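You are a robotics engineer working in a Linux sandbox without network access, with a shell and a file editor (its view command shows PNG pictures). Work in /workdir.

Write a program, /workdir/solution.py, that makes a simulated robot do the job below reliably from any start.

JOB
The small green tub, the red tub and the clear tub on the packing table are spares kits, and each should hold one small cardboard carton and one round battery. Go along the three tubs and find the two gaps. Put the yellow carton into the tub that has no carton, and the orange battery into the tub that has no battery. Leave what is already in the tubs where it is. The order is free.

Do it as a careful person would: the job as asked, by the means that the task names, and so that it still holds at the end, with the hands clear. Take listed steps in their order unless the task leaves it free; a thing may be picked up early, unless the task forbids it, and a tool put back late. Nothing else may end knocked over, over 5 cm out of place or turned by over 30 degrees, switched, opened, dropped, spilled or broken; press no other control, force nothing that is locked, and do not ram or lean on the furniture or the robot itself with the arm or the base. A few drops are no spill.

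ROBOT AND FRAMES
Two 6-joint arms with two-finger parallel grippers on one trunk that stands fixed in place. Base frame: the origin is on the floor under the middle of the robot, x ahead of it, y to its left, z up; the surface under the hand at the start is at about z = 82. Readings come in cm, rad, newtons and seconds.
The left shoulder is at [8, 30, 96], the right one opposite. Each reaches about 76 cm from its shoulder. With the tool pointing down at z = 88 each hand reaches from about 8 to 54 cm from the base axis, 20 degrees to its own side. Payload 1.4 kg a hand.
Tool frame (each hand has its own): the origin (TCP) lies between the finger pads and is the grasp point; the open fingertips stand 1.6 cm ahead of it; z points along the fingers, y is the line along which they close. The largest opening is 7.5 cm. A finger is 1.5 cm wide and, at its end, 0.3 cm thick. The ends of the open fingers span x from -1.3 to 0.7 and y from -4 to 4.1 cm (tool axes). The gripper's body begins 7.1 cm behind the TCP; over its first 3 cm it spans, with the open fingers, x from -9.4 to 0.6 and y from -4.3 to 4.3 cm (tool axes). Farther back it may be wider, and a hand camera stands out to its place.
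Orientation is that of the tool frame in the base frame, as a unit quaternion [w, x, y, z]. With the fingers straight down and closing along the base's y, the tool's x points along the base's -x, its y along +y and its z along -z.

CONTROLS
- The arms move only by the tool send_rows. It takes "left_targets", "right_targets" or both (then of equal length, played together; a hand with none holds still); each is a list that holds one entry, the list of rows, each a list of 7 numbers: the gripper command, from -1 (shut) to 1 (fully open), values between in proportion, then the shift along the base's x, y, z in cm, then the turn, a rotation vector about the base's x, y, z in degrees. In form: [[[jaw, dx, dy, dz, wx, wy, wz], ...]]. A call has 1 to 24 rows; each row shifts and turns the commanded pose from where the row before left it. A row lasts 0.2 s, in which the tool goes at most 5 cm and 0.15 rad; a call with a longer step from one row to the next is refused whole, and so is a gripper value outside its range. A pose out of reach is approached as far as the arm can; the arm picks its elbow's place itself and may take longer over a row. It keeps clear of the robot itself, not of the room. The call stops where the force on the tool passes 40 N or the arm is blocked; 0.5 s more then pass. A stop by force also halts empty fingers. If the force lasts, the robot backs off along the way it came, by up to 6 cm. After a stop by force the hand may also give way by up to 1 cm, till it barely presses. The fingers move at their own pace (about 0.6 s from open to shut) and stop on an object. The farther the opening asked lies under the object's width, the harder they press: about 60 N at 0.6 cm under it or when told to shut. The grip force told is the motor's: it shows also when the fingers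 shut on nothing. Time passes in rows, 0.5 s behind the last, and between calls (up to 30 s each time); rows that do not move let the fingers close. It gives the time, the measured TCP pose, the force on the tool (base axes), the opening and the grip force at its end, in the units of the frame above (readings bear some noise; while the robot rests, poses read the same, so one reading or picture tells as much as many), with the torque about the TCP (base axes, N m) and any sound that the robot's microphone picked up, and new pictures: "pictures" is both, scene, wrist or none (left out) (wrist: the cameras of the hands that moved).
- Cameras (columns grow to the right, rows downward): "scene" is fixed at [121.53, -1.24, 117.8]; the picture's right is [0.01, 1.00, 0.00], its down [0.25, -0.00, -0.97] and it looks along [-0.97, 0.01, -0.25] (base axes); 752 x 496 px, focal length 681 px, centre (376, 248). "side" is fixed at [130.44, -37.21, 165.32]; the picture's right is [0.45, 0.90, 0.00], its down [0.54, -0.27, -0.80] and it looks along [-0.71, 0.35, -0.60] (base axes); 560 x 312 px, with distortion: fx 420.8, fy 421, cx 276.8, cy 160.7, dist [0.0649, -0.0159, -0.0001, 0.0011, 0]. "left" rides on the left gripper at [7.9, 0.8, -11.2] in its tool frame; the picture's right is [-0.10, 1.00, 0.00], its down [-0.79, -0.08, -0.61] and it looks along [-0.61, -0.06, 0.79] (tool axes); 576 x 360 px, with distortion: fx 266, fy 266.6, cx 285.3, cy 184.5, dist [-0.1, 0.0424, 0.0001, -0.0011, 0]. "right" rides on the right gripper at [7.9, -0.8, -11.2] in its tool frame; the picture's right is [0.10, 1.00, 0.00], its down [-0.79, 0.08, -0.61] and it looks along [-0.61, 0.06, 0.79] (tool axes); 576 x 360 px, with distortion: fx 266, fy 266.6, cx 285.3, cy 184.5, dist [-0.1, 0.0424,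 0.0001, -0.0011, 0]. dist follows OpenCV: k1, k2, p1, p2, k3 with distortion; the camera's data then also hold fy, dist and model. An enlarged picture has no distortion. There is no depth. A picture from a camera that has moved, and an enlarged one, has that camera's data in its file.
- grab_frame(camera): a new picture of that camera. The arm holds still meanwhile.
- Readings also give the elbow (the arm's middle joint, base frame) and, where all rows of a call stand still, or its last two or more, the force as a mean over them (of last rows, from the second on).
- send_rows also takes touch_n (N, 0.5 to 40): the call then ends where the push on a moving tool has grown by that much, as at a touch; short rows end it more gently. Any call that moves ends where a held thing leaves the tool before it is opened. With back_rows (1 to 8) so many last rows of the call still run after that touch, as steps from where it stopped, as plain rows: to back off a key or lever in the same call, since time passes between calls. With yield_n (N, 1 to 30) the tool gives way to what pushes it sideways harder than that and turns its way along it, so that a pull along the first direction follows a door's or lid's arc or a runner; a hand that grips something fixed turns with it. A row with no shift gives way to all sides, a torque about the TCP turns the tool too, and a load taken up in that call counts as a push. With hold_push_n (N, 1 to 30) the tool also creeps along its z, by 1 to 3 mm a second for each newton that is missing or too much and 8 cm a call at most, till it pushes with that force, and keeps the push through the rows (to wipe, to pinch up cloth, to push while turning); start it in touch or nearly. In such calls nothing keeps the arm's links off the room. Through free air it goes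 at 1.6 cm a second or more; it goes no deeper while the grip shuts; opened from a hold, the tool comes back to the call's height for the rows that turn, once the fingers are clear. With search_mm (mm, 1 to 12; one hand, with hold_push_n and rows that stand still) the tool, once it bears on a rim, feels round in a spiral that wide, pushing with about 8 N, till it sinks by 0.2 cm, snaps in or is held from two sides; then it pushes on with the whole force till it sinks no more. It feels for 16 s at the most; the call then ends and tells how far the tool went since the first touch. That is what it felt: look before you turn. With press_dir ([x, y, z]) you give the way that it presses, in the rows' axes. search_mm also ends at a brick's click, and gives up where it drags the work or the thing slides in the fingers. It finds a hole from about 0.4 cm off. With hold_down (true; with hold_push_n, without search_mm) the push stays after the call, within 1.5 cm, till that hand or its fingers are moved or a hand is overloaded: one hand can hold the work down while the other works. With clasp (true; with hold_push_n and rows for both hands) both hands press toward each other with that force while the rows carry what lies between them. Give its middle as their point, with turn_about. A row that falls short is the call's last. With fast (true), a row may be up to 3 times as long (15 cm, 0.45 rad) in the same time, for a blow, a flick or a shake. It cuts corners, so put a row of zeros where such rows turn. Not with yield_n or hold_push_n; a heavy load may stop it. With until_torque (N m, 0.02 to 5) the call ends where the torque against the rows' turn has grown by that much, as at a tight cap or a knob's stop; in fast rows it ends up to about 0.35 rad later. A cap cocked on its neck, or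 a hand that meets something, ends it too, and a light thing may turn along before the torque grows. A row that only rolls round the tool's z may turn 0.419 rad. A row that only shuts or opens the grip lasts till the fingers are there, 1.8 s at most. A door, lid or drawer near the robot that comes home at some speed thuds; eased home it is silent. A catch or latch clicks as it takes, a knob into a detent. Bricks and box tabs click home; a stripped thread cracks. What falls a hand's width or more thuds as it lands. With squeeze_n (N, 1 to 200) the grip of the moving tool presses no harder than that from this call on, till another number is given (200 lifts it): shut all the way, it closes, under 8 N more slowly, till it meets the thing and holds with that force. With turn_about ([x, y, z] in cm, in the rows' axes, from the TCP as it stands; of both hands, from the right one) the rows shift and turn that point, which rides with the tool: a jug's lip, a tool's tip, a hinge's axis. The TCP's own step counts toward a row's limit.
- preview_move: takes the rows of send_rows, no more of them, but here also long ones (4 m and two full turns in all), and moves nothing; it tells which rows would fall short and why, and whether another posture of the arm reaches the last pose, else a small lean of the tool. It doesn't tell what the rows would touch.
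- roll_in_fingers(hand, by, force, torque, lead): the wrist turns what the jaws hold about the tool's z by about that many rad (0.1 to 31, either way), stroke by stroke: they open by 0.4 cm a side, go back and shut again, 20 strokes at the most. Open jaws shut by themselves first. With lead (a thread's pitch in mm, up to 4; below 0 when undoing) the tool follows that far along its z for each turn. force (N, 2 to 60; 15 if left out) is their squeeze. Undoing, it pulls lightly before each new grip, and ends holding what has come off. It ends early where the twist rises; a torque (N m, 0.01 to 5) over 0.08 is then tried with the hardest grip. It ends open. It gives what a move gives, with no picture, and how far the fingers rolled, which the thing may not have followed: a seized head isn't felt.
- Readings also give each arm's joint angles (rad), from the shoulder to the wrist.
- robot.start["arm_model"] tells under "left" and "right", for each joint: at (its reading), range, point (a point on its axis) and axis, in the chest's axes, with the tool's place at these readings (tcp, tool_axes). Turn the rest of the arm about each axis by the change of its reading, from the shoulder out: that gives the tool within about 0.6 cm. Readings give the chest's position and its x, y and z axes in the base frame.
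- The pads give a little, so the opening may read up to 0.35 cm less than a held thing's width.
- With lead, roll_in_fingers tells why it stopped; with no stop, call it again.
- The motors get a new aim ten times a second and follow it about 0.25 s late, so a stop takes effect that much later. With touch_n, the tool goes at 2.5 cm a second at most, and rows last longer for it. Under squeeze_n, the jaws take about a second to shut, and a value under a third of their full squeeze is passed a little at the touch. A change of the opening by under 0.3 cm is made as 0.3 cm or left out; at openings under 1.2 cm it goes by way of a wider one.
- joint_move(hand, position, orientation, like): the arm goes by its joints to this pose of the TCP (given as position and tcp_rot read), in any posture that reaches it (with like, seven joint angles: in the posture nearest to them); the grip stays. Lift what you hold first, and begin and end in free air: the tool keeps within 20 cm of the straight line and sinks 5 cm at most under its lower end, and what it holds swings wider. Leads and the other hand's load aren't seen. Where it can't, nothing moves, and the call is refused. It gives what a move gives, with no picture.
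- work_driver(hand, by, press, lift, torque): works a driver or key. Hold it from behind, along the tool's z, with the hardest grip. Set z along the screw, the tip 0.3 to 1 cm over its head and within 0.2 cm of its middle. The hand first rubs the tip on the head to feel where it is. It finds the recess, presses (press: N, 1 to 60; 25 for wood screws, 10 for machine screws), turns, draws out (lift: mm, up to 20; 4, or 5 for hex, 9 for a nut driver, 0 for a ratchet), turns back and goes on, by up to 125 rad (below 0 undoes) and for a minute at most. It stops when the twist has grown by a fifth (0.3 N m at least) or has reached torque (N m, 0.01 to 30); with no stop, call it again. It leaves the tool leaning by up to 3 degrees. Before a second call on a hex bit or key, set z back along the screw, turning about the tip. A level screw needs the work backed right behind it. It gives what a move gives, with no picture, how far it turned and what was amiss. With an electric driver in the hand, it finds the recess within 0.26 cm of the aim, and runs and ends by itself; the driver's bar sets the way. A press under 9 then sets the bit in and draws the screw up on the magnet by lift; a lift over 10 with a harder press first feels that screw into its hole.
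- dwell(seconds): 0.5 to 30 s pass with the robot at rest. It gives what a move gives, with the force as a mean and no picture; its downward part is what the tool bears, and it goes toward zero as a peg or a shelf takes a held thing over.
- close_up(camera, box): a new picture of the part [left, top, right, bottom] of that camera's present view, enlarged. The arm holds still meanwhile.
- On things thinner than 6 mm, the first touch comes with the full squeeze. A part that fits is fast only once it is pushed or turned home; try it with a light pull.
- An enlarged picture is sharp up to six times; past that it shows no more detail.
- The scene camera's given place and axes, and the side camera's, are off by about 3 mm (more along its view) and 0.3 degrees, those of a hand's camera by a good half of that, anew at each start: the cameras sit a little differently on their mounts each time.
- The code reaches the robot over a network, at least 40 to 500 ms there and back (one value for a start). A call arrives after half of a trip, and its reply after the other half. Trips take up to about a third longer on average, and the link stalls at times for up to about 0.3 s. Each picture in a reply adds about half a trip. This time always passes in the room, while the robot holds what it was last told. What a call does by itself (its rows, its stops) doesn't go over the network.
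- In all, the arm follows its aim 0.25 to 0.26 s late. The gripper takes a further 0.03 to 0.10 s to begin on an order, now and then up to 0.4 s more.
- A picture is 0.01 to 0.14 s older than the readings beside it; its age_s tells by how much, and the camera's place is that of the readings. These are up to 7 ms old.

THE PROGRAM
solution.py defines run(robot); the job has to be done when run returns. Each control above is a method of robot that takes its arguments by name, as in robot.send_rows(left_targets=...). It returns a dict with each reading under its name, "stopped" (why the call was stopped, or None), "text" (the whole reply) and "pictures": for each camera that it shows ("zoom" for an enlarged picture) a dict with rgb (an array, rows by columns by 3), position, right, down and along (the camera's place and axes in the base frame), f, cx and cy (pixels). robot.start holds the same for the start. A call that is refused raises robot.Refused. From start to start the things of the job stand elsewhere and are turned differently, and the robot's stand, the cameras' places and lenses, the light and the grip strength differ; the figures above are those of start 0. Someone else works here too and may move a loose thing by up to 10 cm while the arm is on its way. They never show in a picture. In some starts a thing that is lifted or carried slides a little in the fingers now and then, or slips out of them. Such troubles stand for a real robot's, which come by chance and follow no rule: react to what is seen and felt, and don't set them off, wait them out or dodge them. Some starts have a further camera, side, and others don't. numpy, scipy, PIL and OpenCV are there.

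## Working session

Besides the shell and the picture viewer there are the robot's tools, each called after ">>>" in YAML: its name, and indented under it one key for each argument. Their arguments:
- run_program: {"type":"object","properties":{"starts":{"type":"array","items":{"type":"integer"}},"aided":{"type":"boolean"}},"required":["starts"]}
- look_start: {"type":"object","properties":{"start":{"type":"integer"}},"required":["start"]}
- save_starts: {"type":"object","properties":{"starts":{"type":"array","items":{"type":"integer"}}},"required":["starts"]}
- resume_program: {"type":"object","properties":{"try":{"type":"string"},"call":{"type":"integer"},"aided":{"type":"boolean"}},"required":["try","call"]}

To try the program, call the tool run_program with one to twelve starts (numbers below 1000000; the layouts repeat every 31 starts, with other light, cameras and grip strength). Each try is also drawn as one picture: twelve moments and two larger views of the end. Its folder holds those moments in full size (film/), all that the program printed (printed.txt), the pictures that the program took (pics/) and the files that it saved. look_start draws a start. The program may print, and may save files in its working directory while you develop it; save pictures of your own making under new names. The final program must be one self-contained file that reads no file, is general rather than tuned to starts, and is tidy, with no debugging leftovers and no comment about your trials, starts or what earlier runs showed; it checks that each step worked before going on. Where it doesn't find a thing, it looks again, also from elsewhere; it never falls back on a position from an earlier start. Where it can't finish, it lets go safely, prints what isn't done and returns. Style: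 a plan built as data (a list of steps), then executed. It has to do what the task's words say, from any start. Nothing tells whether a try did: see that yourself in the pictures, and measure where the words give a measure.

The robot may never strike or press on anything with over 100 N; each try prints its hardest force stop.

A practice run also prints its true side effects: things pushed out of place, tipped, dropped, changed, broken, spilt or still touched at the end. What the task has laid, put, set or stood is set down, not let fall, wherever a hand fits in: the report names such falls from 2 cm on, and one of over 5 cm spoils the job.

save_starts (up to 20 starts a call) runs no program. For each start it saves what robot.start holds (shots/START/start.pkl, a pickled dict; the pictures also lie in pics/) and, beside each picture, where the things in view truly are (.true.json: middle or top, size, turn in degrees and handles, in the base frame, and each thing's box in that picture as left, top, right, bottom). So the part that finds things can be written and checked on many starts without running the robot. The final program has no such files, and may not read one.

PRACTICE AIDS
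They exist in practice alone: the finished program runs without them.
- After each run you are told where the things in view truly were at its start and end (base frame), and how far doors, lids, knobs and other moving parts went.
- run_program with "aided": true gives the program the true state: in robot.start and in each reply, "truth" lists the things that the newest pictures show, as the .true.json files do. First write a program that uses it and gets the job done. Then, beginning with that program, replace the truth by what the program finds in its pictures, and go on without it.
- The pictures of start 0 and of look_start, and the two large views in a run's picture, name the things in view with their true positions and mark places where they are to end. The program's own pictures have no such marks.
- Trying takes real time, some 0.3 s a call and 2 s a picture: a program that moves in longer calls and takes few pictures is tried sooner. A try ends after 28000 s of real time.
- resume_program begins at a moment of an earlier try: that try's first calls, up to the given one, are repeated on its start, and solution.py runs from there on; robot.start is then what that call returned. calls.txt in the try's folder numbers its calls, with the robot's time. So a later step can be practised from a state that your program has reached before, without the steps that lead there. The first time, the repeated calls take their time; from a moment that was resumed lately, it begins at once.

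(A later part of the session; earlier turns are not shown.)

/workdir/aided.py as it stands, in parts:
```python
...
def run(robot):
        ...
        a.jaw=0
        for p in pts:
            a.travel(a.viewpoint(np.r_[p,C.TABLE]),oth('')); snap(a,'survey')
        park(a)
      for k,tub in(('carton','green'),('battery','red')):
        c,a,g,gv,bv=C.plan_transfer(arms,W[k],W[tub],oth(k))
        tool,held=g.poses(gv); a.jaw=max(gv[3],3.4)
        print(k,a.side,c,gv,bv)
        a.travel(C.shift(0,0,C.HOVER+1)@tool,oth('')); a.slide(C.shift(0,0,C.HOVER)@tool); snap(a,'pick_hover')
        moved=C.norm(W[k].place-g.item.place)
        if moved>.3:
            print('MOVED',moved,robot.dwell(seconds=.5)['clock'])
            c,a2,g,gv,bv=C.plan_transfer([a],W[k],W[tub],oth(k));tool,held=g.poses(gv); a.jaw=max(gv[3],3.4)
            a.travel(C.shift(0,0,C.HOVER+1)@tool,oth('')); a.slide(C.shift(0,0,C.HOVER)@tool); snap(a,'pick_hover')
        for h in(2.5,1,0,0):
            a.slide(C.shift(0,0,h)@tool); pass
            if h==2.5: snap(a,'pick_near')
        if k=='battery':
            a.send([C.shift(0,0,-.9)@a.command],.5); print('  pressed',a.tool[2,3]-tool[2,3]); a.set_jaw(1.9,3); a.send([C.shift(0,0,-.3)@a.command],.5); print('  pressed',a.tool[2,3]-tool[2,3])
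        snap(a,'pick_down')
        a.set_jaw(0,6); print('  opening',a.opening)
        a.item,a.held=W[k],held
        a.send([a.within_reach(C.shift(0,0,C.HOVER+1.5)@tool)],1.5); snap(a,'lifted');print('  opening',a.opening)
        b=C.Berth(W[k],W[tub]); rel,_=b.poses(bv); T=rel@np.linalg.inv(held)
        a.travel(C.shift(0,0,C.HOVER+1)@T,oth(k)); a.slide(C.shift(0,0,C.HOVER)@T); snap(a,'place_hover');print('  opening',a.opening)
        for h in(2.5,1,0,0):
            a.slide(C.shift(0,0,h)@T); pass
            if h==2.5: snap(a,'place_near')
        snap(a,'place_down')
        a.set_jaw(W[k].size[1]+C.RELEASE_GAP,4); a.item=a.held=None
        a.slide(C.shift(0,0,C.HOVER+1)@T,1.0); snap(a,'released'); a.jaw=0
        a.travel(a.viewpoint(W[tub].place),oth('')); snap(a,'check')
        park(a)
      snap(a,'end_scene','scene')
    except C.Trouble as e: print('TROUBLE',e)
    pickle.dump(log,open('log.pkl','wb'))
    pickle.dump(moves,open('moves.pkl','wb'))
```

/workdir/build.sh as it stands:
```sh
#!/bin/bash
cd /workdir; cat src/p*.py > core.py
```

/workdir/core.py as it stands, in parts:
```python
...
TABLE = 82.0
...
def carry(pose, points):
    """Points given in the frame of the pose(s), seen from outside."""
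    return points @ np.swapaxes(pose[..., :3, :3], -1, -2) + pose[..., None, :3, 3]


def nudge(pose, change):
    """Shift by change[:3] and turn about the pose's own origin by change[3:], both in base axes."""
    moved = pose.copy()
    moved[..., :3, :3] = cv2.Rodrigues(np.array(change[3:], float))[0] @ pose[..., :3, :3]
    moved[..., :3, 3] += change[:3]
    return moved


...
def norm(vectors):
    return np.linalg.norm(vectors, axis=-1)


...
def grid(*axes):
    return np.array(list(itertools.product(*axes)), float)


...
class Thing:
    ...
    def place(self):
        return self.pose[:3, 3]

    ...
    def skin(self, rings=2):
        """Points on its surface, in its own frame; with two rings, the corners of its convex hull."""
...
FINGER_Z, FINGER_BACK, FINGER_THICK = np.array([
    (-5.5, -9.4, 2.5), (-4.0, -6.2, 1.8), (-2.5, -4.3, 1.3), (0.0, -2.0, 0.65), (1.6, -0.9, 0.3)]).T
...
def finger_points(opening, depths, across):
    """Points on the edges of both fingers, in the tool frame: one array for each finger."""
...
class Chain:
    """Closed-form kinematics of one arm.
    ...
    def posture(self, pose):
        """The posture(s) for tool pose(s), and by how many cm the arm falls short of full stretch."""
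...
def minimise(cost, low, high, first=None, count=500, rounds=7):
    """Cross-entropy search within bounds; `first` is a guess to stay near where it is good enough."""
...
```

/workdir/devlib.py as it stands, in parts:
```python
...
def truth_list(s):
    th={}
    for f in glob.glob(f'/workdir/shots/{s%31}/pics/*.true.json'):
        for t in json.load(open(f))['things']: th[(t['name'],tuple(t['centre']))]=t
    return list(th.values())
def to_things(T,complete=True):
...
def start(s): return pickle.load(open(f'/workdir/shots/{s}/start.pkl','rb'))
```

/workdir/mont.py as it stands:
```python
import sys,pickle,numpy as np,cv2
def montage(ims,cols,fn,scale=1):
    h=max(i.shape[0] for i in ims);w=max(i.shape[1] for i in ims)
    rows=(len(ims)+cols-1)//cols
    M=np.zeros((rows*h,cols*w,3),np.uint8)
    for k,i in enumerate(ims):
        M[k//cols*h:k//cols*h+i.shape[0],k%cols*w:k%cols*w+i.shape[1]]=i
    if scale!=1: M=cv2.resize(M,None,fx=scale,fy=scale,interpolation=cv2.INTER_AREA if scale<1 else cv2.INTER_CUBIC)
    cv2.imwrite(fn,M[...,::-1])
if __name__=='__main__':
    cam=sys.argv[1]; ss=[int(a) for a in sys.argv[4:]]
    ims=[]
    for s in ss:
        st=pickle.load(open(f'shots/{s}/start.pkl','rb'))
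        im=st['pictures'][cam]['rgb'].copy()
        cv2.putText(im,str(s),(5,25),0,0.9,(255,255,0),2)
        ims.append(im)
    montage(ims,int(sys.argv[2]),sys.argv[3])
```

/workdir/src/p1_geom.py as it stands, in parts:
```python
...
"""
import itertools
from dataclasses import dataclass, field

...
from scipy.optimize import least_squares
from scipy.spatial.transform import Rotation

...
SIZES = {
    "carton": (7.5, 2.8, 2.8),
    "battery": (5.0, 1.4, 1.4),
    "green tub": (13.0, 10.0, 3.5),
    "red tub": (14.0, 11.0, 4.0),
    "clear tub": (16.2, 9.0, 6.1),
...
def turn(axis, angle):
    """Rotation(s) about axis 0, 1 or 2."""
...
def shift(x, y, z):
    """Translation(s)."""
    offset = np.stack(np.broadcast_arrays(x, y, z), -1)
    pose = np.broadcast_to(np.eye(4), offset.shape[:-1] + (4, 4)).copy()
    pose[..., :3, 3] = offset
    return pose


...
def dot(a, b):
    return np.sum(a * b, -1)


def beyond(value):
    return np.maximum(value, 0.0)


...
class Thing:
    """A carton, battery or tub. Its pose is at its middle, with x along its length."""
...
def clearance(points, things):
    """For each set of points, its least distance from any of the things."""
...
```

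View /workdir/v/a.png

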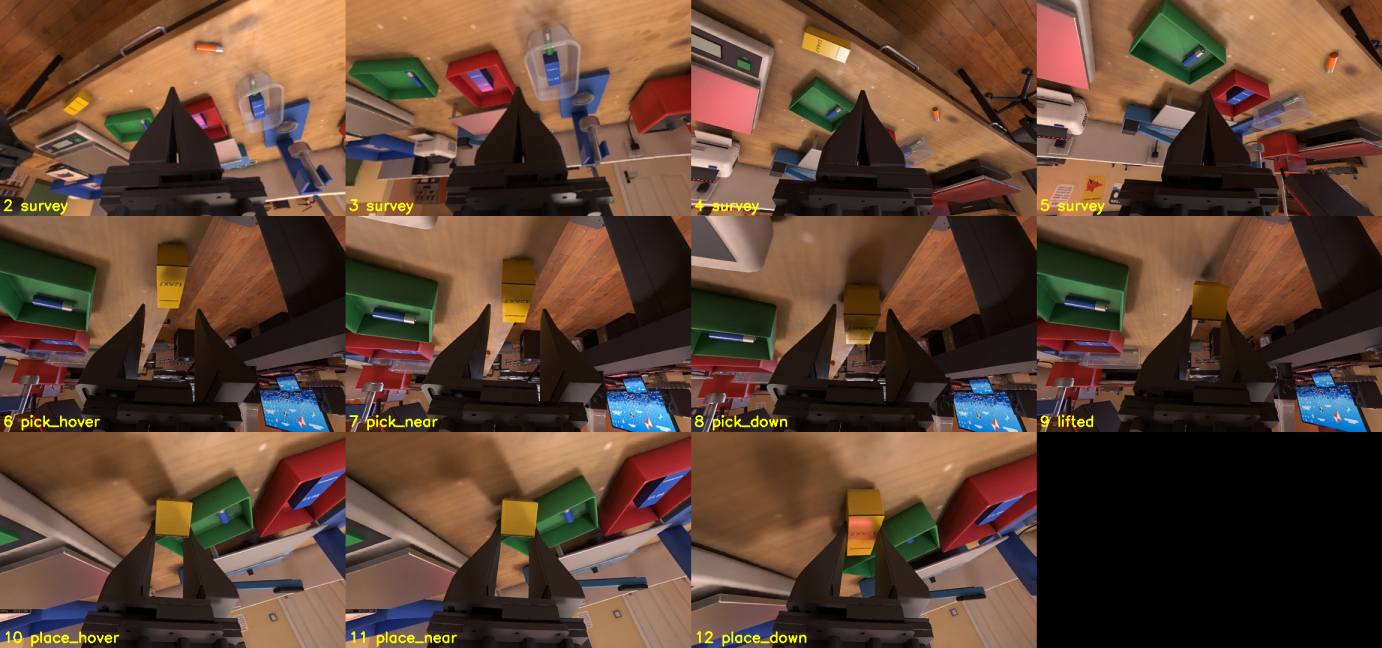

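View /workdir/v/b.png

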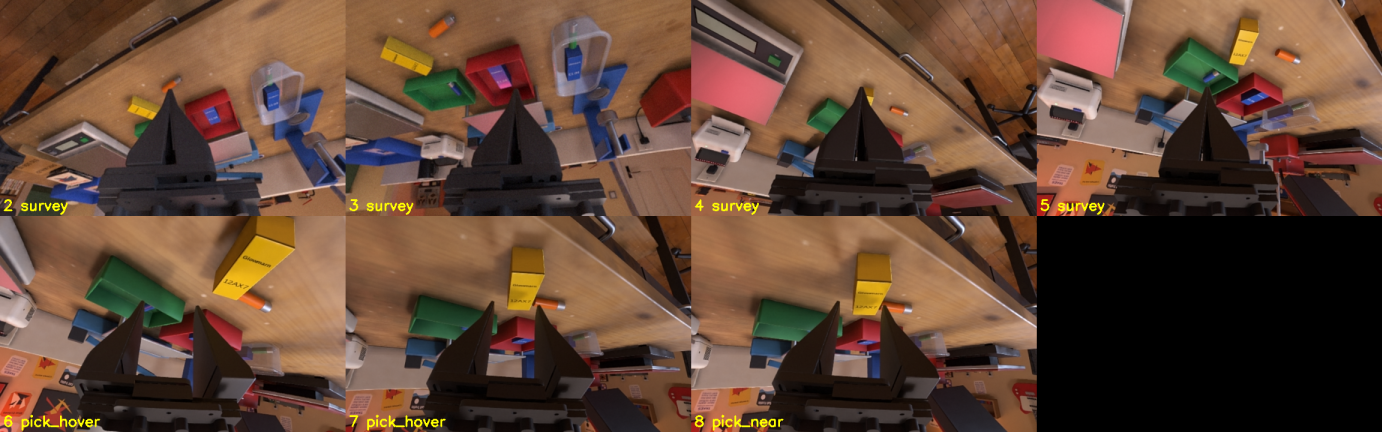

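```bash
cd /workdir; cat > lag.py <<'E'
import pickle,glob,numpy as np,core as C,devlib as D
import sys
np.set_printoptions(precision=2,suppress=True,linewidth=200)
rows=[]
for f in sorted(glob.glob('runs/007_start*/moves.pkl')):
    s=int(f.split('start')[1].split('/')[0]); st=D.start(s%31)
    ch={h:C.Chain(st['arm_model'][h],np.array(st['chest position'])) for h in('left','right')}
    def J(c,P):
        p=c.posture(P)[0]; return np.array([p[0],p[1],p[2]-p[1],p[3]-p[2],p[4],p[5]])
    for side,b,c,poses,r,item in pickle.load(open(f,'rb')):
        K=ch[side]
        rows.append((s,side=='left',len(poses),*J(K,b),*J(K,c),*J(K,poses[-1]),*J(K,r),*J(K,poses[-2] if len(poses)>1 else c),r[2,3]))
A=np.array(rows,float); np.save('v/lag.npy',A)
b,c0,c1,r,cp=[A[:,3+6*i:9+6*i] for i in range(5)]
from PIL import Image,ImageDraw
W=440;im=Image.new('RGB',(3*W,2*W),'white');d=ImageDraw.Draw(im)
cols=['red','blue','green','orange','purple','black','brown','cyan']
S=sorted(set(A[:,0]))
for j in range(6):
    ox,oy=j%3*W,j//3*W
    d.rectangle([ox,oy,ox+W,oy+W],outline='gray');d.line([ox,oy+W/2,ox+W,oy+W/2],fill='gray');d.line([ox+W/2,oy,ox+W/2,oy+W],fill='gray');d.text((ox+5,oy+5),f'joint {j}: x=cmd-before (+-4deg) y=cmd-after (+-2deg)',fill='black')
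    for i in range(len(A)):
        if A[i,2]>1: continue
        x=np.clip(np.degrees(c1[i,j]-b[i,j])/4,-.98,.98); y=np.clip(np.degrees(c1[i,j]-r[i,j])/2,-.98,.98)
        X,Y=ox+W/2*(1+x),oy+W/2*(1-y); d.ellipse([X-2,Y-2,X+2,Y+2],fill=cols[S.index(A[i,0])] if A[i,1] else None,outline=cols[S.index(A[i,0])])
im.save('v/a.png')
E
python lag.py; python - <<'E'
import devlib as D,collections
c=collections.Counter()
for s in range(40):
    st=D.start(s)
    for k,p in st['pictures'].items(): c[(k,p['rgb'].shape,p.get('model'),'dist' in p)]+=1
print(c); print({k:v for k,v in st['pictures']['left'].items() if k!='rgb'})
E
```

```text
Counter({('scene', (496, 752, 3), None, False): 40, ('right', (360, 576, 3), 'radial', True): 40, ('left', (360, 576, 3), 'radial', True): 40, ('side', (312, 560, 3), 'radial', True): 40})
{'position': array([ 31.6 ,  30.92, 100.08]), 'right': array([ 0.0989,  0.9951, -0.0059]), 'down': array([ 0.7963, -0.0755,  0.6002]), 'along': array([ 0.5967, -0.064 , -0.7999]), 'f': 266.0, 'cx': 285.3, 'cy': 184.5, 'fy': 266.6, 'dist': array([-0.1   ,  0.0424,  0.0001, -0.0011,  0.    ]), 'model': 'radial', 'age_s': 0.03}
```

View /workdir/v/a.png

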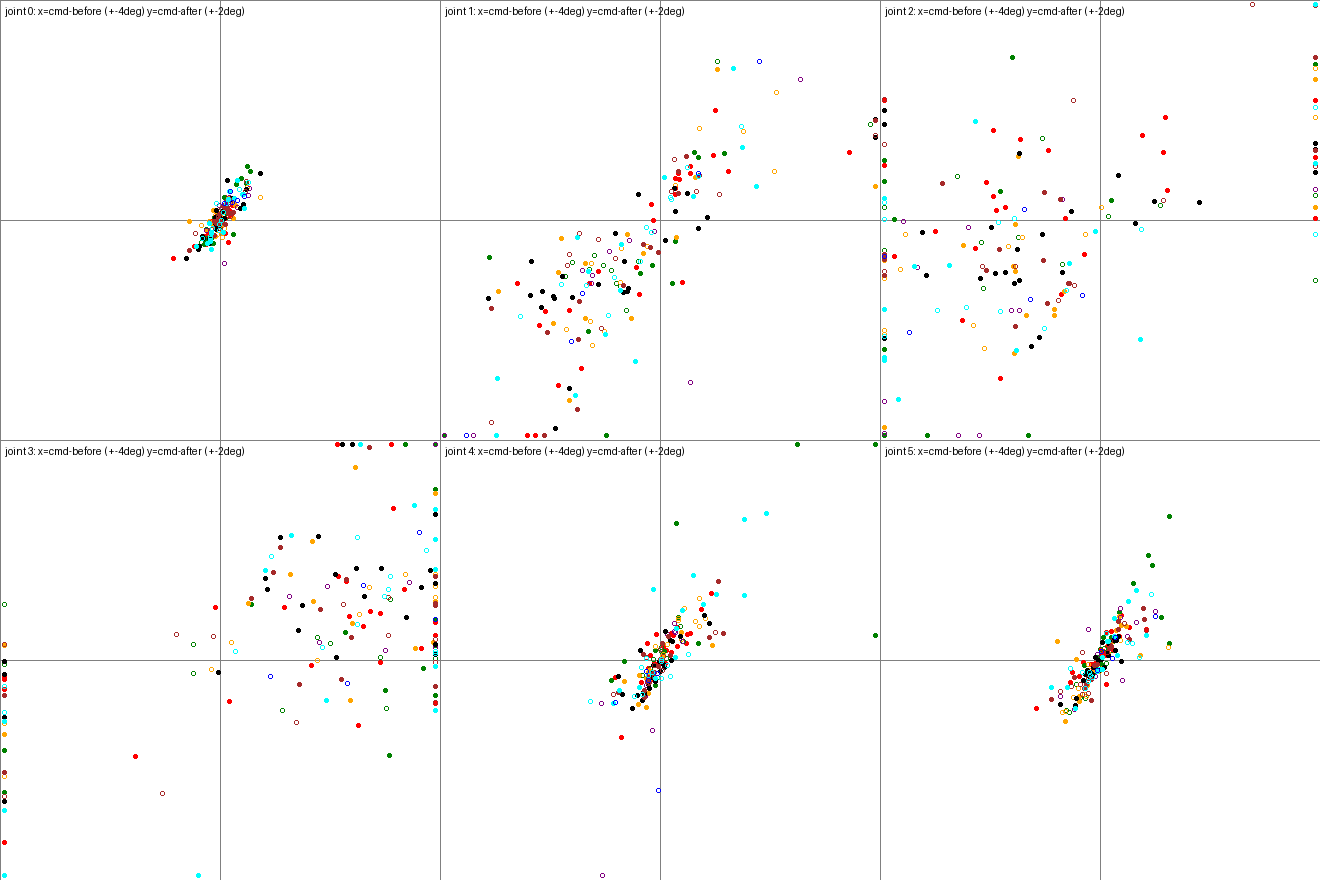

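```bash
cd /workdir; cat > cstat.py <<'E'
import pickle,glob,numpy as np,core as C,devlib as D,cv2
np.set_printoptions(precision=2,suppress=True,linewidth=200)
def cam(p):
    M=np.eye(4);M[:3,0],M[:3,1],M[:3,2],M[:3,3]=p['right'],p['down'],p['along'],p['position'];return M
def und(p):
    K=np.array([[p['f'],0,p['cx']],[0,p.get('fy',p['f']),p['cy']],[0,0,1.]])
    return (cv2.undistort(p['rgb'],K,p['dist']) if 'dist' in p else p['rgb']),K
out=[];tabs=[]
for s in range(40):
    st=D.start(s);W=D.to_things(D.truth_list(s))
    for c in('side','scene'):
        p=st['pictures'][c];im,K=und(p);Ci=np.linalg.inv(cam(p))
        def pr(X):
            q=C.carry(Ci,X)@K.T;return q[:,:2]/q[:,2:]
        def mask(X,er):
            m=np.zeros(im.shape[:2],np.uint8);cv2.fillConvexPoly(m,cv2.convexHull(np.round(pr(X)).astype(np.int32)),1);return cv2.erode(m,np.ones((er,er),np.uint8))>0
        L=np.log(im.astype(float)+4)
        uv=np.dstack([L[...,0]-L[...,1],L[...,2]-L[...,1],L[...,1]])
        mt=mask(C.grid((42,58),(-20,30),(82,)),1); t=np.median(uv[mt],0); tabs.append(t)
        if c=='scene': continue
        out.append(('table',(uv[mt]-t)[::30]))
        for k,th in W.items():
            m=mask(C.carry(th.pose,th.skin()),5 if k!='battery' else 3)
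            x=uv[m]-t
            if len(x): out.append((k,x[np.random.randint(len(x),size=60)]))
print(np.percentile(tabs,[0,10,50,90,100],axis=0))
from PIL import Image,ImageDraw
im=Image.new('RGB',(1100,900),'white');d=ImageDraw.Draw(im)
col=dict(table='tan',green='green',red='red',clear='gray',carton='gold',battery='orangered',red_carton='blue',clear_carton='cyan',clear_battery='lime',green_battery='purple')
f=lambda u,v:(550+u*250,500-v*220)
for g in np.arange(-2,2.1,.5):
    d.line([f(g,-2),f(g,2.5)],fill='lightgray');d.line([f(-2.2,g),f(2.2,g)],fill='lightgray');d.text(f(g,-1.7),f'{g}',fill='black');d.text(f(-2.1,g),f'{g}',fill='black')
for k,x in out:
    for u,v,l in x:
        X,Y=f(u,v);d.ellipse([X-1,Y-1,X+1,Y+1],fill=col[k])
im.save('v/a.png')
E
python cstat.py
```

```text
[[ 0.17 -0.49  4.56]
 [ 0.27 -0.44  4.68]
 [ 0.33 -0.35  4.84]
 [ 0.38 -0.26  4.99]
 [ 0.43 -0.16  5.11]]
```

View /workdir/v/a.png

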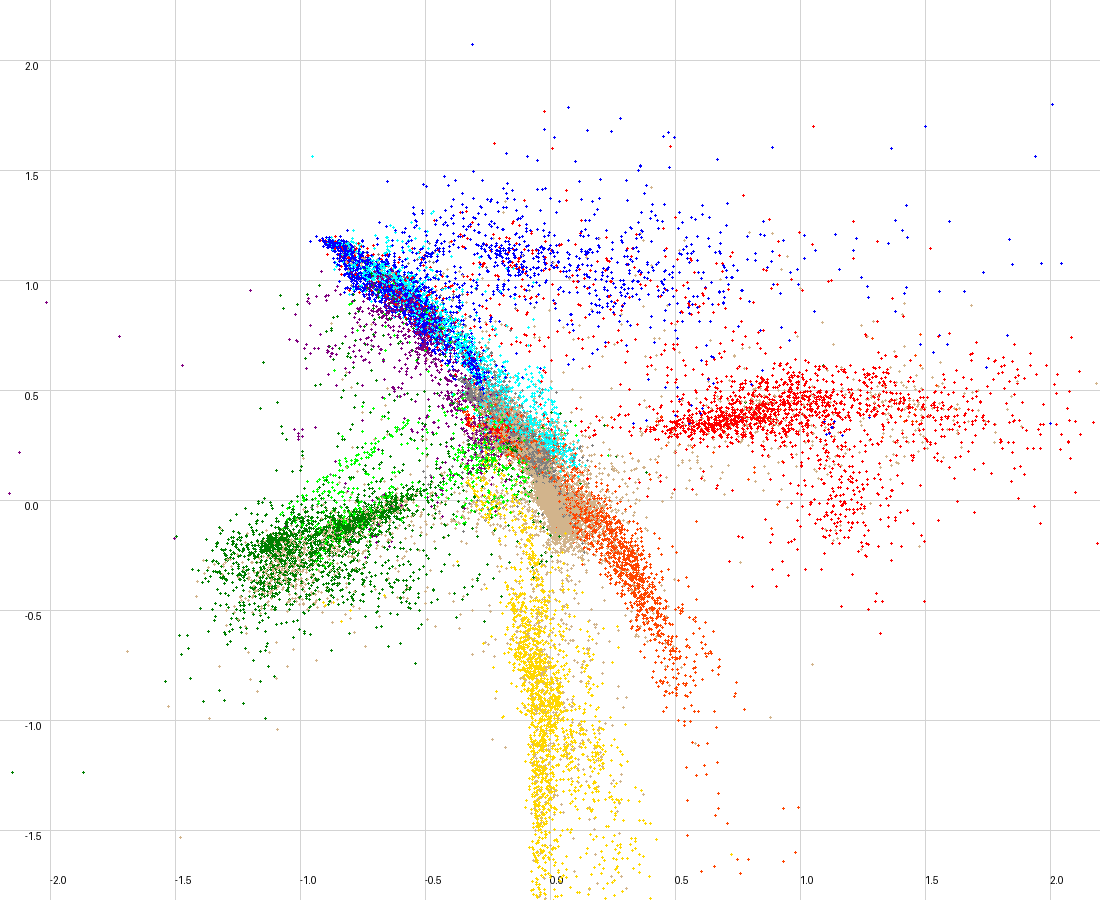

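```bash
cd /workdir; cat > src/p3a_view.py <<'E'
# ---------------------------------------------------------------- pictures

WOOD = np.array([0.33, -0.35])
WORK_AREA = grid(np.linspace(42, 70, 30), np.linspace(-20, 32, 50), (TABLE,))
# Range of hue in degrees and least saturation, both in the plane of log(red / green) and log(blue / green).
PAINTS = {"yellow": (-100, -61, 0.75), "orange": (-61, -33, 0.9), "red": (-27, 25, 0.65),
          "green": (-200, -112, 0.25), "blue": (40, 158, 0.25)}


def ramp(value, width):
    return np.clip(0.5 + value / width, 0, 1)


def sample(image, pixels):
    """The image's values at an array of (column, row) pairs with at least two leading axes."""
    flat = pixels.astype(np.float32).reshape(-1, pixels.shape[-2], 2)
    values = cv2.remap(image, flat, None, cv2.INTER_LINEAR)
    return values.reshape(pixels.shape[:-1] + image.shape[2:])


class View:
    """A picture without distortion, its camera, and how much each pixel looks like each colour."""

    def __init__(self, picture, arm=None):
        self.arm = arm
        self.lens = np.array([[picture["f"], 0, picture["cx"]], [0, picture.get("fy", picture["f"]), picture["cy"]],
                              [0, 0, 1]], float)
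        rgb = np.ascontiguousarray(picture["rgb"][..., :3])
        if picture.get("dist") is not None:
            rgb = cv2.undistort(rgb, self.lens, np.array(picture["dist"], float))
        self.rgb = rgb.astype(np.float32)
        camera = np.eye(4)
        camera[:3] = np.transpose([picture[key] for key in ("right", "down", "along", "position")])
        self.base = arm.reading if arm else camera
        self.mount = np.linalg.inv(self.base) @ camera
        self.error = arm.error.copy() if arm else np.zeros(6)
        self.open = np.zeros(rgb.shape[:2], np.float32)
        self.open[2:-2, 2:-2] = 1
        if arm:
            fingers = finger_points(arm.opening, FINGER_Z, 2)
            for part in (*fingers, grid((-9.5, 0.8), (-4.4, 4.4), (-5.5, -9.0))):
                self.open *= 1 - self.stencil(self.project(part, self.mount), 3)
        self.maps = self.classify()

    @property
    def camera(self):
        return nudge(self.base, self.error) @ self.mount

    def project(self, points, camera=None):
        rays = carry(np.linalg.inv(self.camera if camera is None else camera), points) @ self.lens.T
        return rays[..., :2] / np.maximum(rays[..., 2:], 0.5)

    def cast(self, pixels, height):
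        """Where the pixels' rays reach the height, if they do so within two metres."""
        rays = np.c_[pixels, np.ones(len(pixels))] @ np.linalg.inv(self.lens).T @ self.camera[:3, :3].T
        return self.camera[:3, 3] + rays * np.minimum((self.camera[2, 3] - height) / np.maximum(-rays[:, 2:], 1e-3), 200)

    def stencil(self, pixels, grow=0):
        """A mask of the pixels' convex hull."""
        mask = np.zeros(self.open.shape, np.uint8)
        hull = cv2.convexHull(np.clip(pixels, -5000, 5000).round().astype(np.int32))
        cv2.fillConvexPoly(mask, hull, 1)
        if grow:
            cv2.polylines(mask, [hull], True, 1, 2 * grow)
        return mask

    def classify(self):
        logs = np.log(cv2.GaussianBlur(self.rgb, (0, 0), 0.7) + 6)
        chroma = logs[..., [0, 2]] - logs[..., 1:2]
        pixels = self.project(WORK_AREA)[None]
        seen = sample(chroma, pixels)[sample(self.open, pixels) > 0.9]
        wood = seen[norm(seen - WOOD) < 0.25]
        if len(wood) > 20:
            chroma += (WOOD - np.median(wood, 0)).astype(np.float32)
        saturation = np.hypot(chroma[..., 0], chroma[..., 1])
        hue = np.degrees(np.arctan2(chroma[..., 1], chroma[..., 0]))
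        lit = ramp(self.rgb.max(-1) - 22, 12)
        maps = {"clear": ramp(0.3 - saturation, 0.15) * ramp(self.rgb.max(-1) - 75, 30)}
        for colour, (low, high, least) in PAINTS.items():
            off = np.abs((hue - (low + high) / 2 + 180) % 360 - 180)
            maps[colour] = ramp((high - low) / 2 - off, 6) * ramp(saturation - least, 0.25) * lit
        return {colour: (likeness * self.open).astype(np.float32) for colour, likeness in maps.items()}


E
./build.sh; cat > vlib.py <<'E'
import pickle,glob,numpy as np,core as C,devlib as D,cv2,types
from mont import montage
np.set_printoptions(precision=2,suppress=True,linewidth=200)
RUNS=sorted(r for r in glob.glob('/workdir/runs/00[5-7]_start*') if glob.glob(r+'/log.pkl'))
def load(r): return pickle.load(open(r+'/log.pkl','rb'))
def fake(e,err=None):
    return None if e['side'] is None or e['tag']=='end_scene' else types.SimpleNamespace(reading=e['reading'],opening=e['opening'],error=np.zeros(6) if err is None else err,item=None,held=None)
COL=dict(yellow=(255,255,0),orange=(255,128,0),red=(255,0,0),green=(0,200,0),blue=(0,80,255),clear=(170,170,170))
def classpic(v):
    o=np.zeros_like(v.rgb)
    for c,m in v.maps.items(): o+=m[...,None]*np.array(COL[c],np.float32)
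    o[v.open==0]=v.rgb[v.open==0]*.6+(40,0,60)
    return o.clip(0,255).astype(np.uint8)
E
cat > t1.py <<'E'
from vlib import *
import sys
rng=np.random.default_rng(int(sys.argv[1]));ims=[]
for r in rng.permutation(RUNS)[:10]:
    L=[e for e in load(r) if fake(e)];e=L[rng.integers(len(L))]
    v=C.View(e['pic'],fake(e));ims+=[v.rgb.astype(np.uint8),classpic(v)]
montage(ims,4,'v/a.png',.62)
E
python t1.py 0
```

```text
(no output)
```

View /workdir/v/a.png

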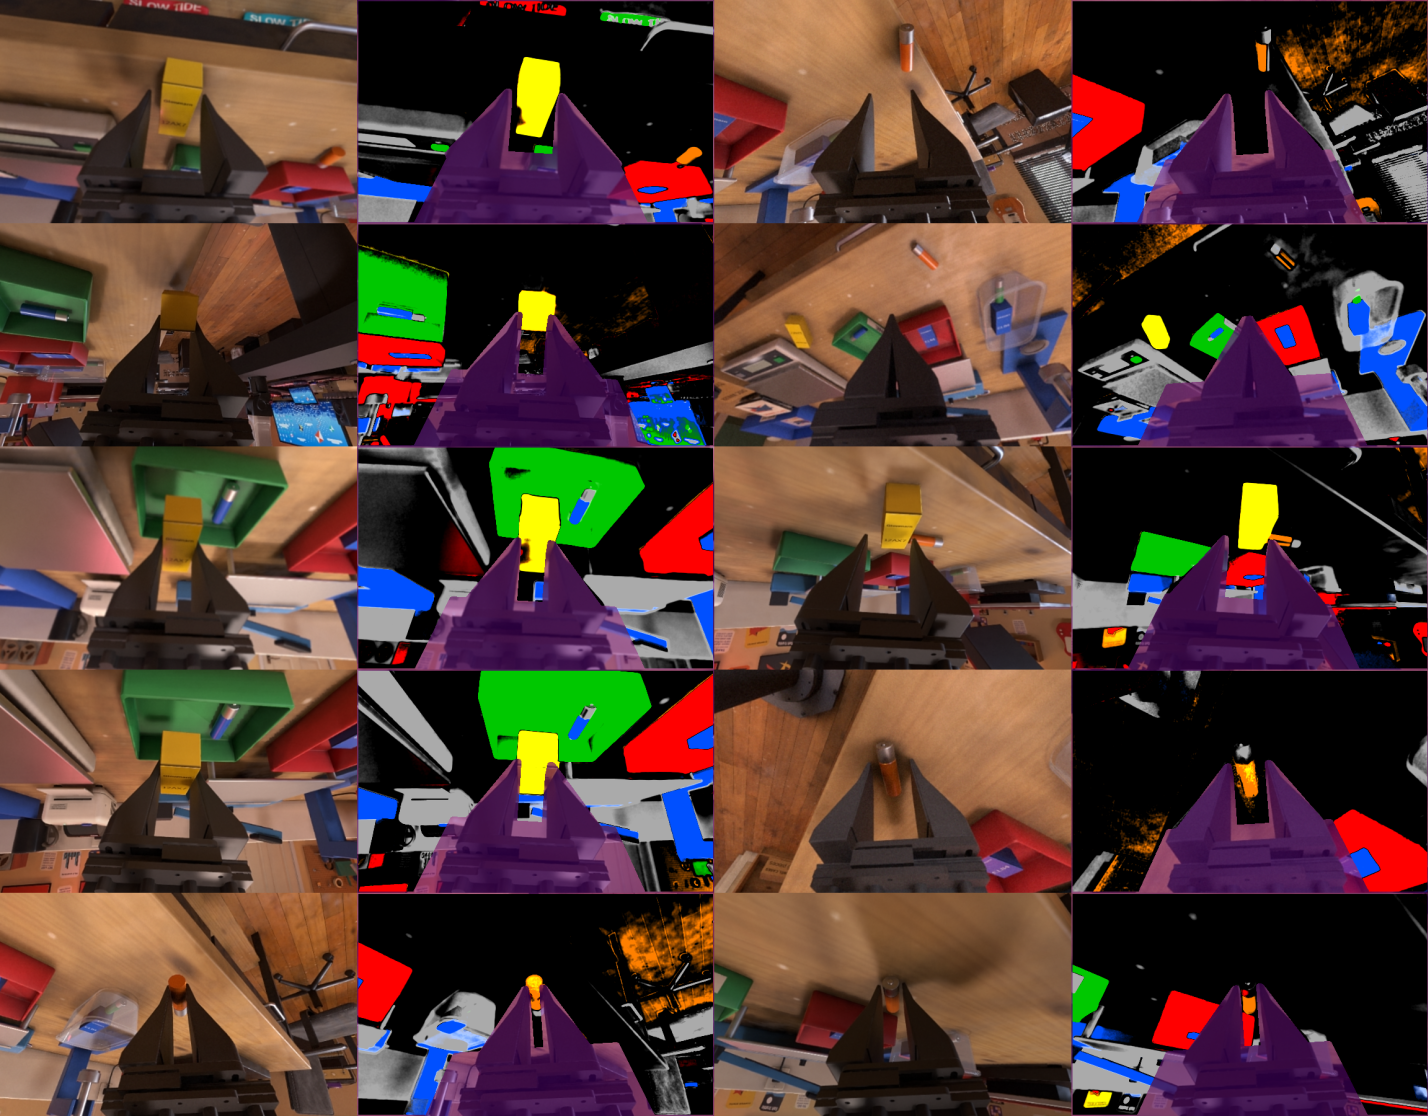

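```bash
cd /workdir; cat > t2.py <<'E'
from vlib import *
import sys
ims=[]
for r in RUNS:
    L=load(r); seen=False; n=0
    for i,e in enumerate(L):
        if not fake(e): continue
        if e['tag']=='check' : seen=True
        if 'start6' in r or 'start23' in r: continue
        if ('006' in r or seen) and e['tag'] in('pick_hover','pick_near','lifted','place_hover','place_down'):
            v=C.View(e['pic'],fake(e)); im=v.rgb.astype(np.uint8)[35:195,235:345].copy(); im=cv2.resize(im,None,fx=1.3,fy=1.3,interpolation=cv2.INTER_CUBIC)
            cv2.putText(im,r.split('start')[1]+e['tag'][:8],(2,200),0,.45,(255,255,0),1); ims.append(im)
print(len(ims));montage(ims[:50],10,'v/a.png',1)
E
python t2.py
```

```text
35
```

View /workdir/v/a.png

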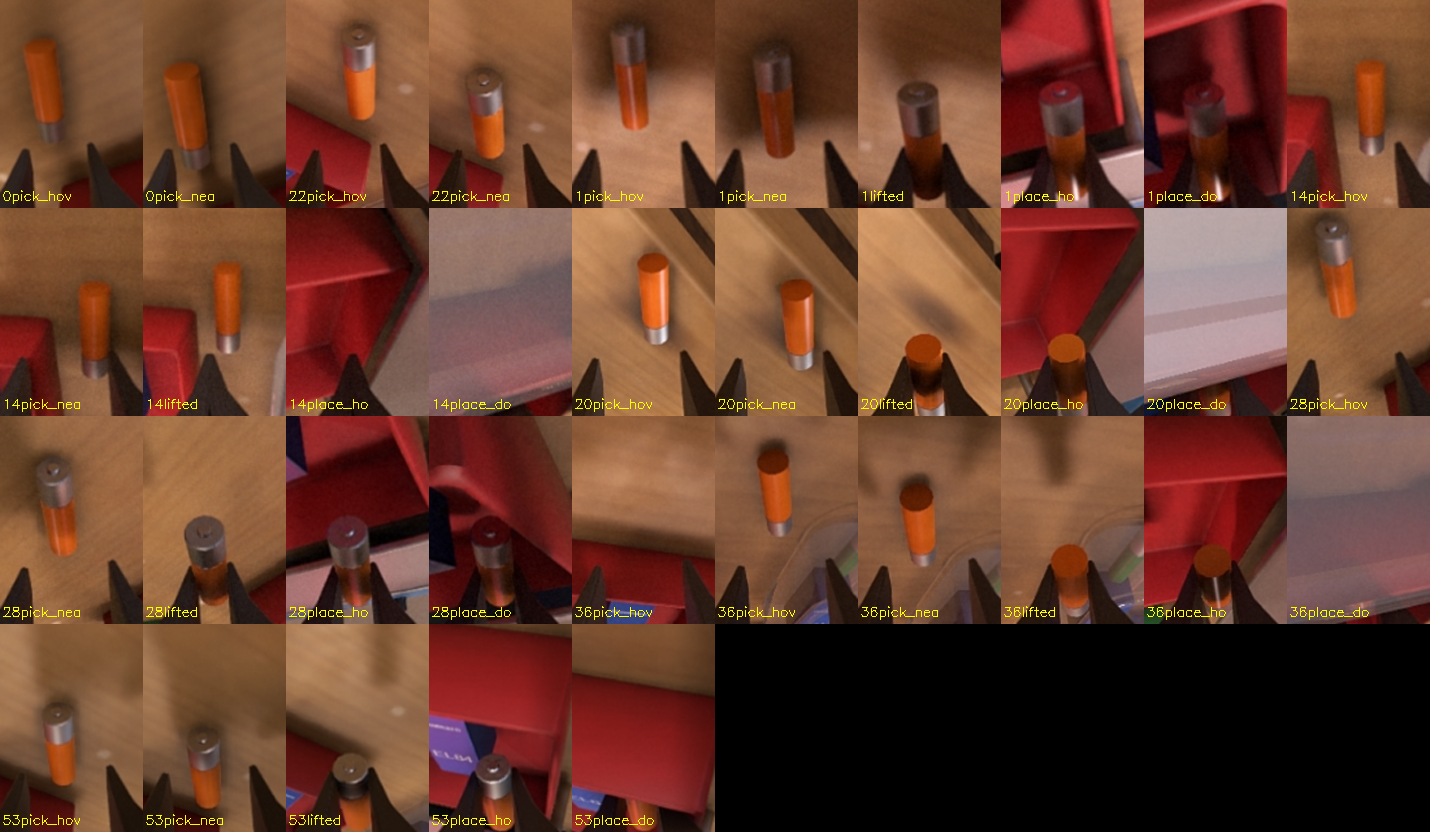

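```bash
cd /workdir; cat > t3.py <<'E'
from vlib import *
ims=[]
for r in RUNS[:12]:
    L=load(r); e=[e for e in L if e['tag']=='survey']
    if len(e)<2: continue
    e=e[1]; v=C.View(e['pic'],fake(e)); th=e['W']['clear']; c=v.project(th.place[None])[0].astype(int)
    x0,y0=np.clip(c[0]-85,0,400),np.clip(c[1]-85,0,190)
    im=v.rgb[y0:y0+170,x0:x0+170]; l=np.log(cv2.GaussianBlur(im,(0,0),.7)+6); g=l[...,2]-l[...,0]; g=np.clip((g-np.percentile(g,20))*400+40,0,255)
    for a in (im,np.dstack([g]*3)): ims.append(cv2.resize(a.astype(np.uint8),None,fx=1.35,fy=1.35,interpolation=cv2.INTER_CUBIC))
montage(ims,6,'v/a.png',1)
E
python t3.py
```

```text
(no output)
```

View /workdir/v/a.png

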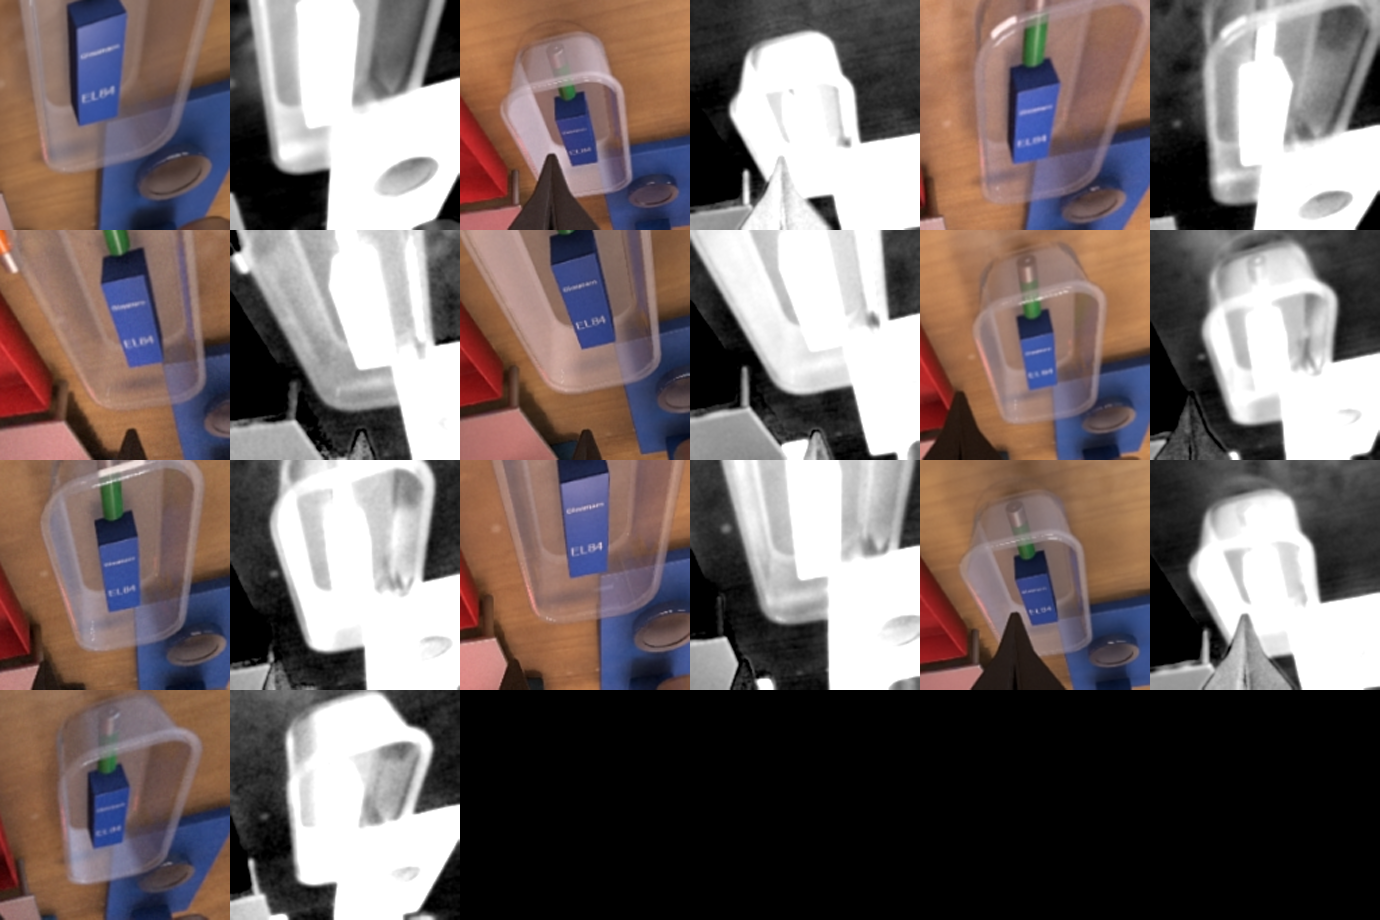

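```bash
cd /workdir; python - <<'E'
import re
s=open('src/p3a_view.py').read()
s=s.replace('''maps = {"clear": ramp(0.3 - saturation, 0.15) * ramp(self.rgb.max(-1) - 75, 30)}''','''maps = {"clear": ramp(chroma[..., 1] - chroma[..., 0] + WOOD[0] - WOOD[1] - 0.16, 0.28)}''')
s=s.replace('''        return {colour: (likeness * self.open).astype(np.float32) for colour, likeness in maps.items()}''','''        return {colour: likeness.astype(np.float32) for colour, likeness in maps.items()}''')
open('src/p3a_view.py','w').write(s)
s=open('src/p1_geom.py').read()
s=s.replace("from scipy.spatial.transform","from scipy.spatial import ConvexHull\nfrom scipy.spatial.transform").replace("import itertools\n","import functools\nimport itertools\n")
open('src/p1_geom.py','w').write(s)
E
cat > src/p3b_find.py <<'E'
# ---------------------------------------------------------------- finding things by their outlines

CAP_LENGTH = 1.4
CORNERS = {"carton": (0.0, 0.0), "green tub": (0.3, 0.0), "red tub": (0.3, 0.0), "clear tub": (1.3, 1.0)}


class Outline:
    """Points along the edges of a convex solid of one colour; a face toward `covered` never shows."""

    def __init__(self, corners, colour, covered=(0, 0, 0)):
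        self.colour, self.thickness = colour, np.ptp(corners, axis=0).min()
        hull, spacing = ConvexHull(corners), max(np.ptp(corners[:, 0]) / 12, 0.45)
        planes = np.where(hull.equations[:, :3] @ np.array(covered)[:, None] > 0.9, (0, 0, 0, -1), hull.equations)
        rows = []
        for face, side in itertools.product(range(len(planes)), range(3)):
            other = hull.neighbors[face, side]
            apex, a, b = corners[np.roll(hull.simplices[face], -side)]
            if other > face and not np.allclose(planes[face], planes[other], atol=1e-3):
                if dot(np.cross(b - a, apex - a), hull.equations[face, :3]) < 0:
                    a, b = b, a
                count = max(1, round(norm(b - a) / spacing))
                rows += [(a + (b - a) * (i + 0.5) / count, (b - a) / count, planes[face], planes[other])
                         for i in range(count)]
        self.points, self.steps, self.left, self.right = (np.array(column, np.float32) for column in zip(*rows))

    def draw(self, view, poses):
        """For each pose and point: pixel, outward normal, pixels of outline that it stands for, pixels per cm."""
        relative = np.linalg.inv(view.camera) @ poses
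        eye = np.linalg.inv(relative)[..., 3].astype(np.float32)
        facing = (eye @ self.left.T > 0).astype(np.float32) - (eye @ self.right.T > 0)
        relative[..., :3, :] = view.lens @ relative[..., :3, :]
        rays, ahead = (carry(relative.astype(np.float32), p) for p in (self.points, self.points + self.steps))
        depth = np.maximum(rays[..., 2:], 1.0)
        pixels = rays[..., :2] / depth
        tangent = ahead[..., :2] / np.maximum(ahead[..., 2:], 1.0) - pixels
        length = np.hypot(tangent[..., 0], tangent[..., 1]) + 1e-6
        normals = np.stack([-tangent[..., 1], tangent[..., 0]], -1) * (facing / length)[..., None]
        return pixels, normals, np.abs(facing) * length, float(view.lens[0, 0]) / depth


@functools.cache
def outlines(kind, colour):
    """The coloured parts of a thing: a battery has a body and, at its +x end, a bare metal cap."""
    length, width, height = SIZES[kind]
    if kind == "battery":
        skin, seam = Thing(kind, colour, np.eye(4)).skin(), length / 2 - CAP_LENGTH
        return [Outline(np.minimum(skin, (seam, width, height)), colour, (1, 0, 0)),
                Outline(np.maximum(skin, (seam, -width, -height)), "clear", (-1, 0, 0))]
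    cut, taper = CORNERS[kind]
    corners = [((length / 2 - inset - dx) * sx, (width / 2 - inset - dy) * sy, z)
               for z, inset in ((-height / 2, taper), (height / 2, 0))
               for dx, dy in ((cut, 0), (0, cut)) for sx, sy in grid((-1, 1), (-1, 1))]
    return [Outline(np.array(corners), colour)]


def likeness(view, thing, poses, window):
    """For each pose: how well the outline within the window has the colour inside and not outside; its share there."""
    agreed = seen = total = 0
    for part, weight in zip(outlines(thing.kind, thing.colour), (1.0, 0.5)):
        pixels, normals, length, scale = part.draw(view, poses)
        shown = sample(window, pixels) * length * weight
        for depth in (0.1, 0.3):
            step = normals * scale * float(depth * part.thickness) + 0.5 * normals
            inside, outside = (sample(view.maps[part.colour], pixels + sign * step) for sign in (-1, 1))
            agreed += dot(shown, inside - outside) / 2
        seen, total = seen + shown.sum(-1), total + weight * length.sum(-1)
    return agreed / (seen + 0.15 * (total - seen) + 1), seen / (total + 1e-6)


def match(view, thing, centre, spread, window):
    """The best way for the thing to lie within `spread` of the centre: pose, likeness and share in view."""
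    def poses(values):
        return shift(values[:, 0], values[:, 1], thing.place[2]) @ turn(2, values[:, 2])

    turns = np.pi if thing.kind == "battery" else np.pi / 2
    best, _ = minimise(lambda values: -likeness(view, thing, poses(values), window)[0],
                       [*(centre[:2] - spread), -turns - 0.2], [*(centre[:2] + spread), turns + 0.2], count=250, rounds=6)
    pose = poses(best[None])
    return pose[0], *(float(value[0]) for value in likeness(view, thing, pose, window))


def edge_targets(view, thing, others, reach):
    """Points of the thing's outline, their normals, where the picture shows them, and how clearly."""
    found = []
    for part in outlines(thing.kind, thing.colour):
        pixels, normals, length, _ = (value[0] for value in part.draw(view, thing.pose[None].copy()))
        points = carry(thing.pose, part.points)
        sight = view.camera[:3, 3] - points
        rays = points[:, None] + (sight / norm(sight)[:, None])[:, None] * np.arange(0.5, 12, 0.4)[:, None]
        keep = (length > 0.5) & (clearance(rays, others) > 0.1)
        if not keep.any():
            continue
        pixels, normals, length = pixels[keep], normals[keep], length[keep]
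        offsets = np.arange(-reach - 3, reach + 3.1, 0.5)
        lines = pixels[:, None] + normals[:, None] * offsets[:, None]
        paint, rgb, clear = (sample(image, lines) for image in (view.maps[part.colour], view.rgb, view.open))
        drop = (paint[:, :-12] + paint[:, 2:-10] - paint[:, 10:-2] - paint[:, 12:]) / 2
        drop *= np.minimum(clear[:, :-12], clear[:, 12:]) * (1 - 0.4 * (offsets[6:-6] / reach) ** 2)
        contrast = rgb[:, :-12] - rgb[:, 12:]
        slope = beyond(dot(rgb[:, 5:-7] - rgb[:, 7:-5], contrast)) / (norm(contrast) + 5)
        near = np.exp(-((offsets[6:-6] - offsets[6:-6][drop.argmax(1), None]) / 2.5) ** 2)
        share = (slope * near * beyond(drop)) ** 2 + 1e-9
        offset = share @ offsets[6:-6] / share.sum(1)
        weight = np.sqrt(np.minimum(length / 12, 1)) * ramp(drop.max(1) - 0.45, 0.5)
        found.append((part.points[keep], normals, pixels + normals * offset[:, None], weight))
    return [np.concatenate(column) for column in zip(*found)] if found else None


E
./build.sh; cat > t4.py <<'E'
from vlib import *
import sys,time,copy
def overlay(v,things,col=(255,255,255)):
    im=cv2.resize(v.rgb.astype(np.uint8),None,fx=2,fy=2,interpolation=cv2.INTER_CUBIC)
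    for t in things:
        for p in C.outlines(t.kind,t.colour):
            px,n,l,_=(x[0] for x in p.draw(v,t.pose[None].copy()))
            for q,m in zip(px[l>0],n[l>0]):
                if abs(q).max()<2000: cv2.line(im,tuple((2*q+.5).round().astype(int)),tuple((2*(q+2*m)+.5).round().astype(int)),col,1); cv2.circle(im,tuple((2*q+.5).round().astype(int)),1,col,-1)
    return im
def fit_error(v,things,held=None):
    allt=list(things)
    def sc(vals):
        E=np.array([np.linalg.inv(C.nudge(v.base,np.r_[0,0,0,x])) for x in vals]); v.error=np.zeros(6)
        return -sum((lambda a,b:a*b)(*C.likeness(v,t,v.base@E@t.pose,v.open)) for t in things if t.kind!='battery' or t.colour=='orange')
    x,c=C.minimise(sc,[-.13]*3,[.13]*3,count=200,rounds=5); v.error=np.r_[0,0,0,x]
    for reach in(10,7,4,3):
        T=[(t,C.edge_targets(v,t,[o for o in allt if o is not t and o.kind!='clear tub'],reach)) for t in things if t.kind not in('clear tub','battery')]
        T=[(t,e) for t,e in T if e]
        def res(x):
            v.error=x; return np.concatenate([C.dot(v.project(C.carry(t.pose,e[0]))-e[2],e[1])*e[3] for t,e in T]+[x[:3]/1.0,x[3:]/.1])
        r=C.least_squares(res,v.error,loss='cauchy',f_scale=max(1,reach/4)); v.error=r.x
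    cov=np.linalg.inv(r.jac.T@r.jac); w=np.concatenate([e[3] for t,e in T]); f=r.fun[:-6]
    return np.sqrt(np.diag(cov)),np.sqrt((f[w>.3]**2).mean()),(w>.3).sum()
if __name__=='__main__':
    out=[]
    for r in RUNS:
        ims=[]
        for i,e in enumerate(load(r)):
            if not fake(e) or e['tag'] in('place_down','released'): continue
            v=C.View(e['pic'],fake(e)); W=dict(e['W'])
            if e.get('item'):
                it=W.pop(e['item']); v.open*=1-v.stencil(v.project(C.carry(e['held'],it.skin()),v.mount),8)
            try: sd,rms,n=fit_error(v,list(W.values()))
            except Exception as x: print(r,i,x); continue
            out.append(dict(run=r,i=i,tag=e['tag'],side=e['side'],reading=e['reading'],err=v.error,sd=sd,rms=rms,n=n))
            if r==RUNS[int(sys.argv[1])]: ims.append(overlay(v,W.values())[:500,150:1000])
        if ims: montage(ims[:9],3,'v/a.png',.58)
    pickle.dump(out,open('v/err.pkl','wb'))
E
time python t4.py 4
```

```text
real	0m56.382s
user	0m55.222s
sys	0m0.661s
```

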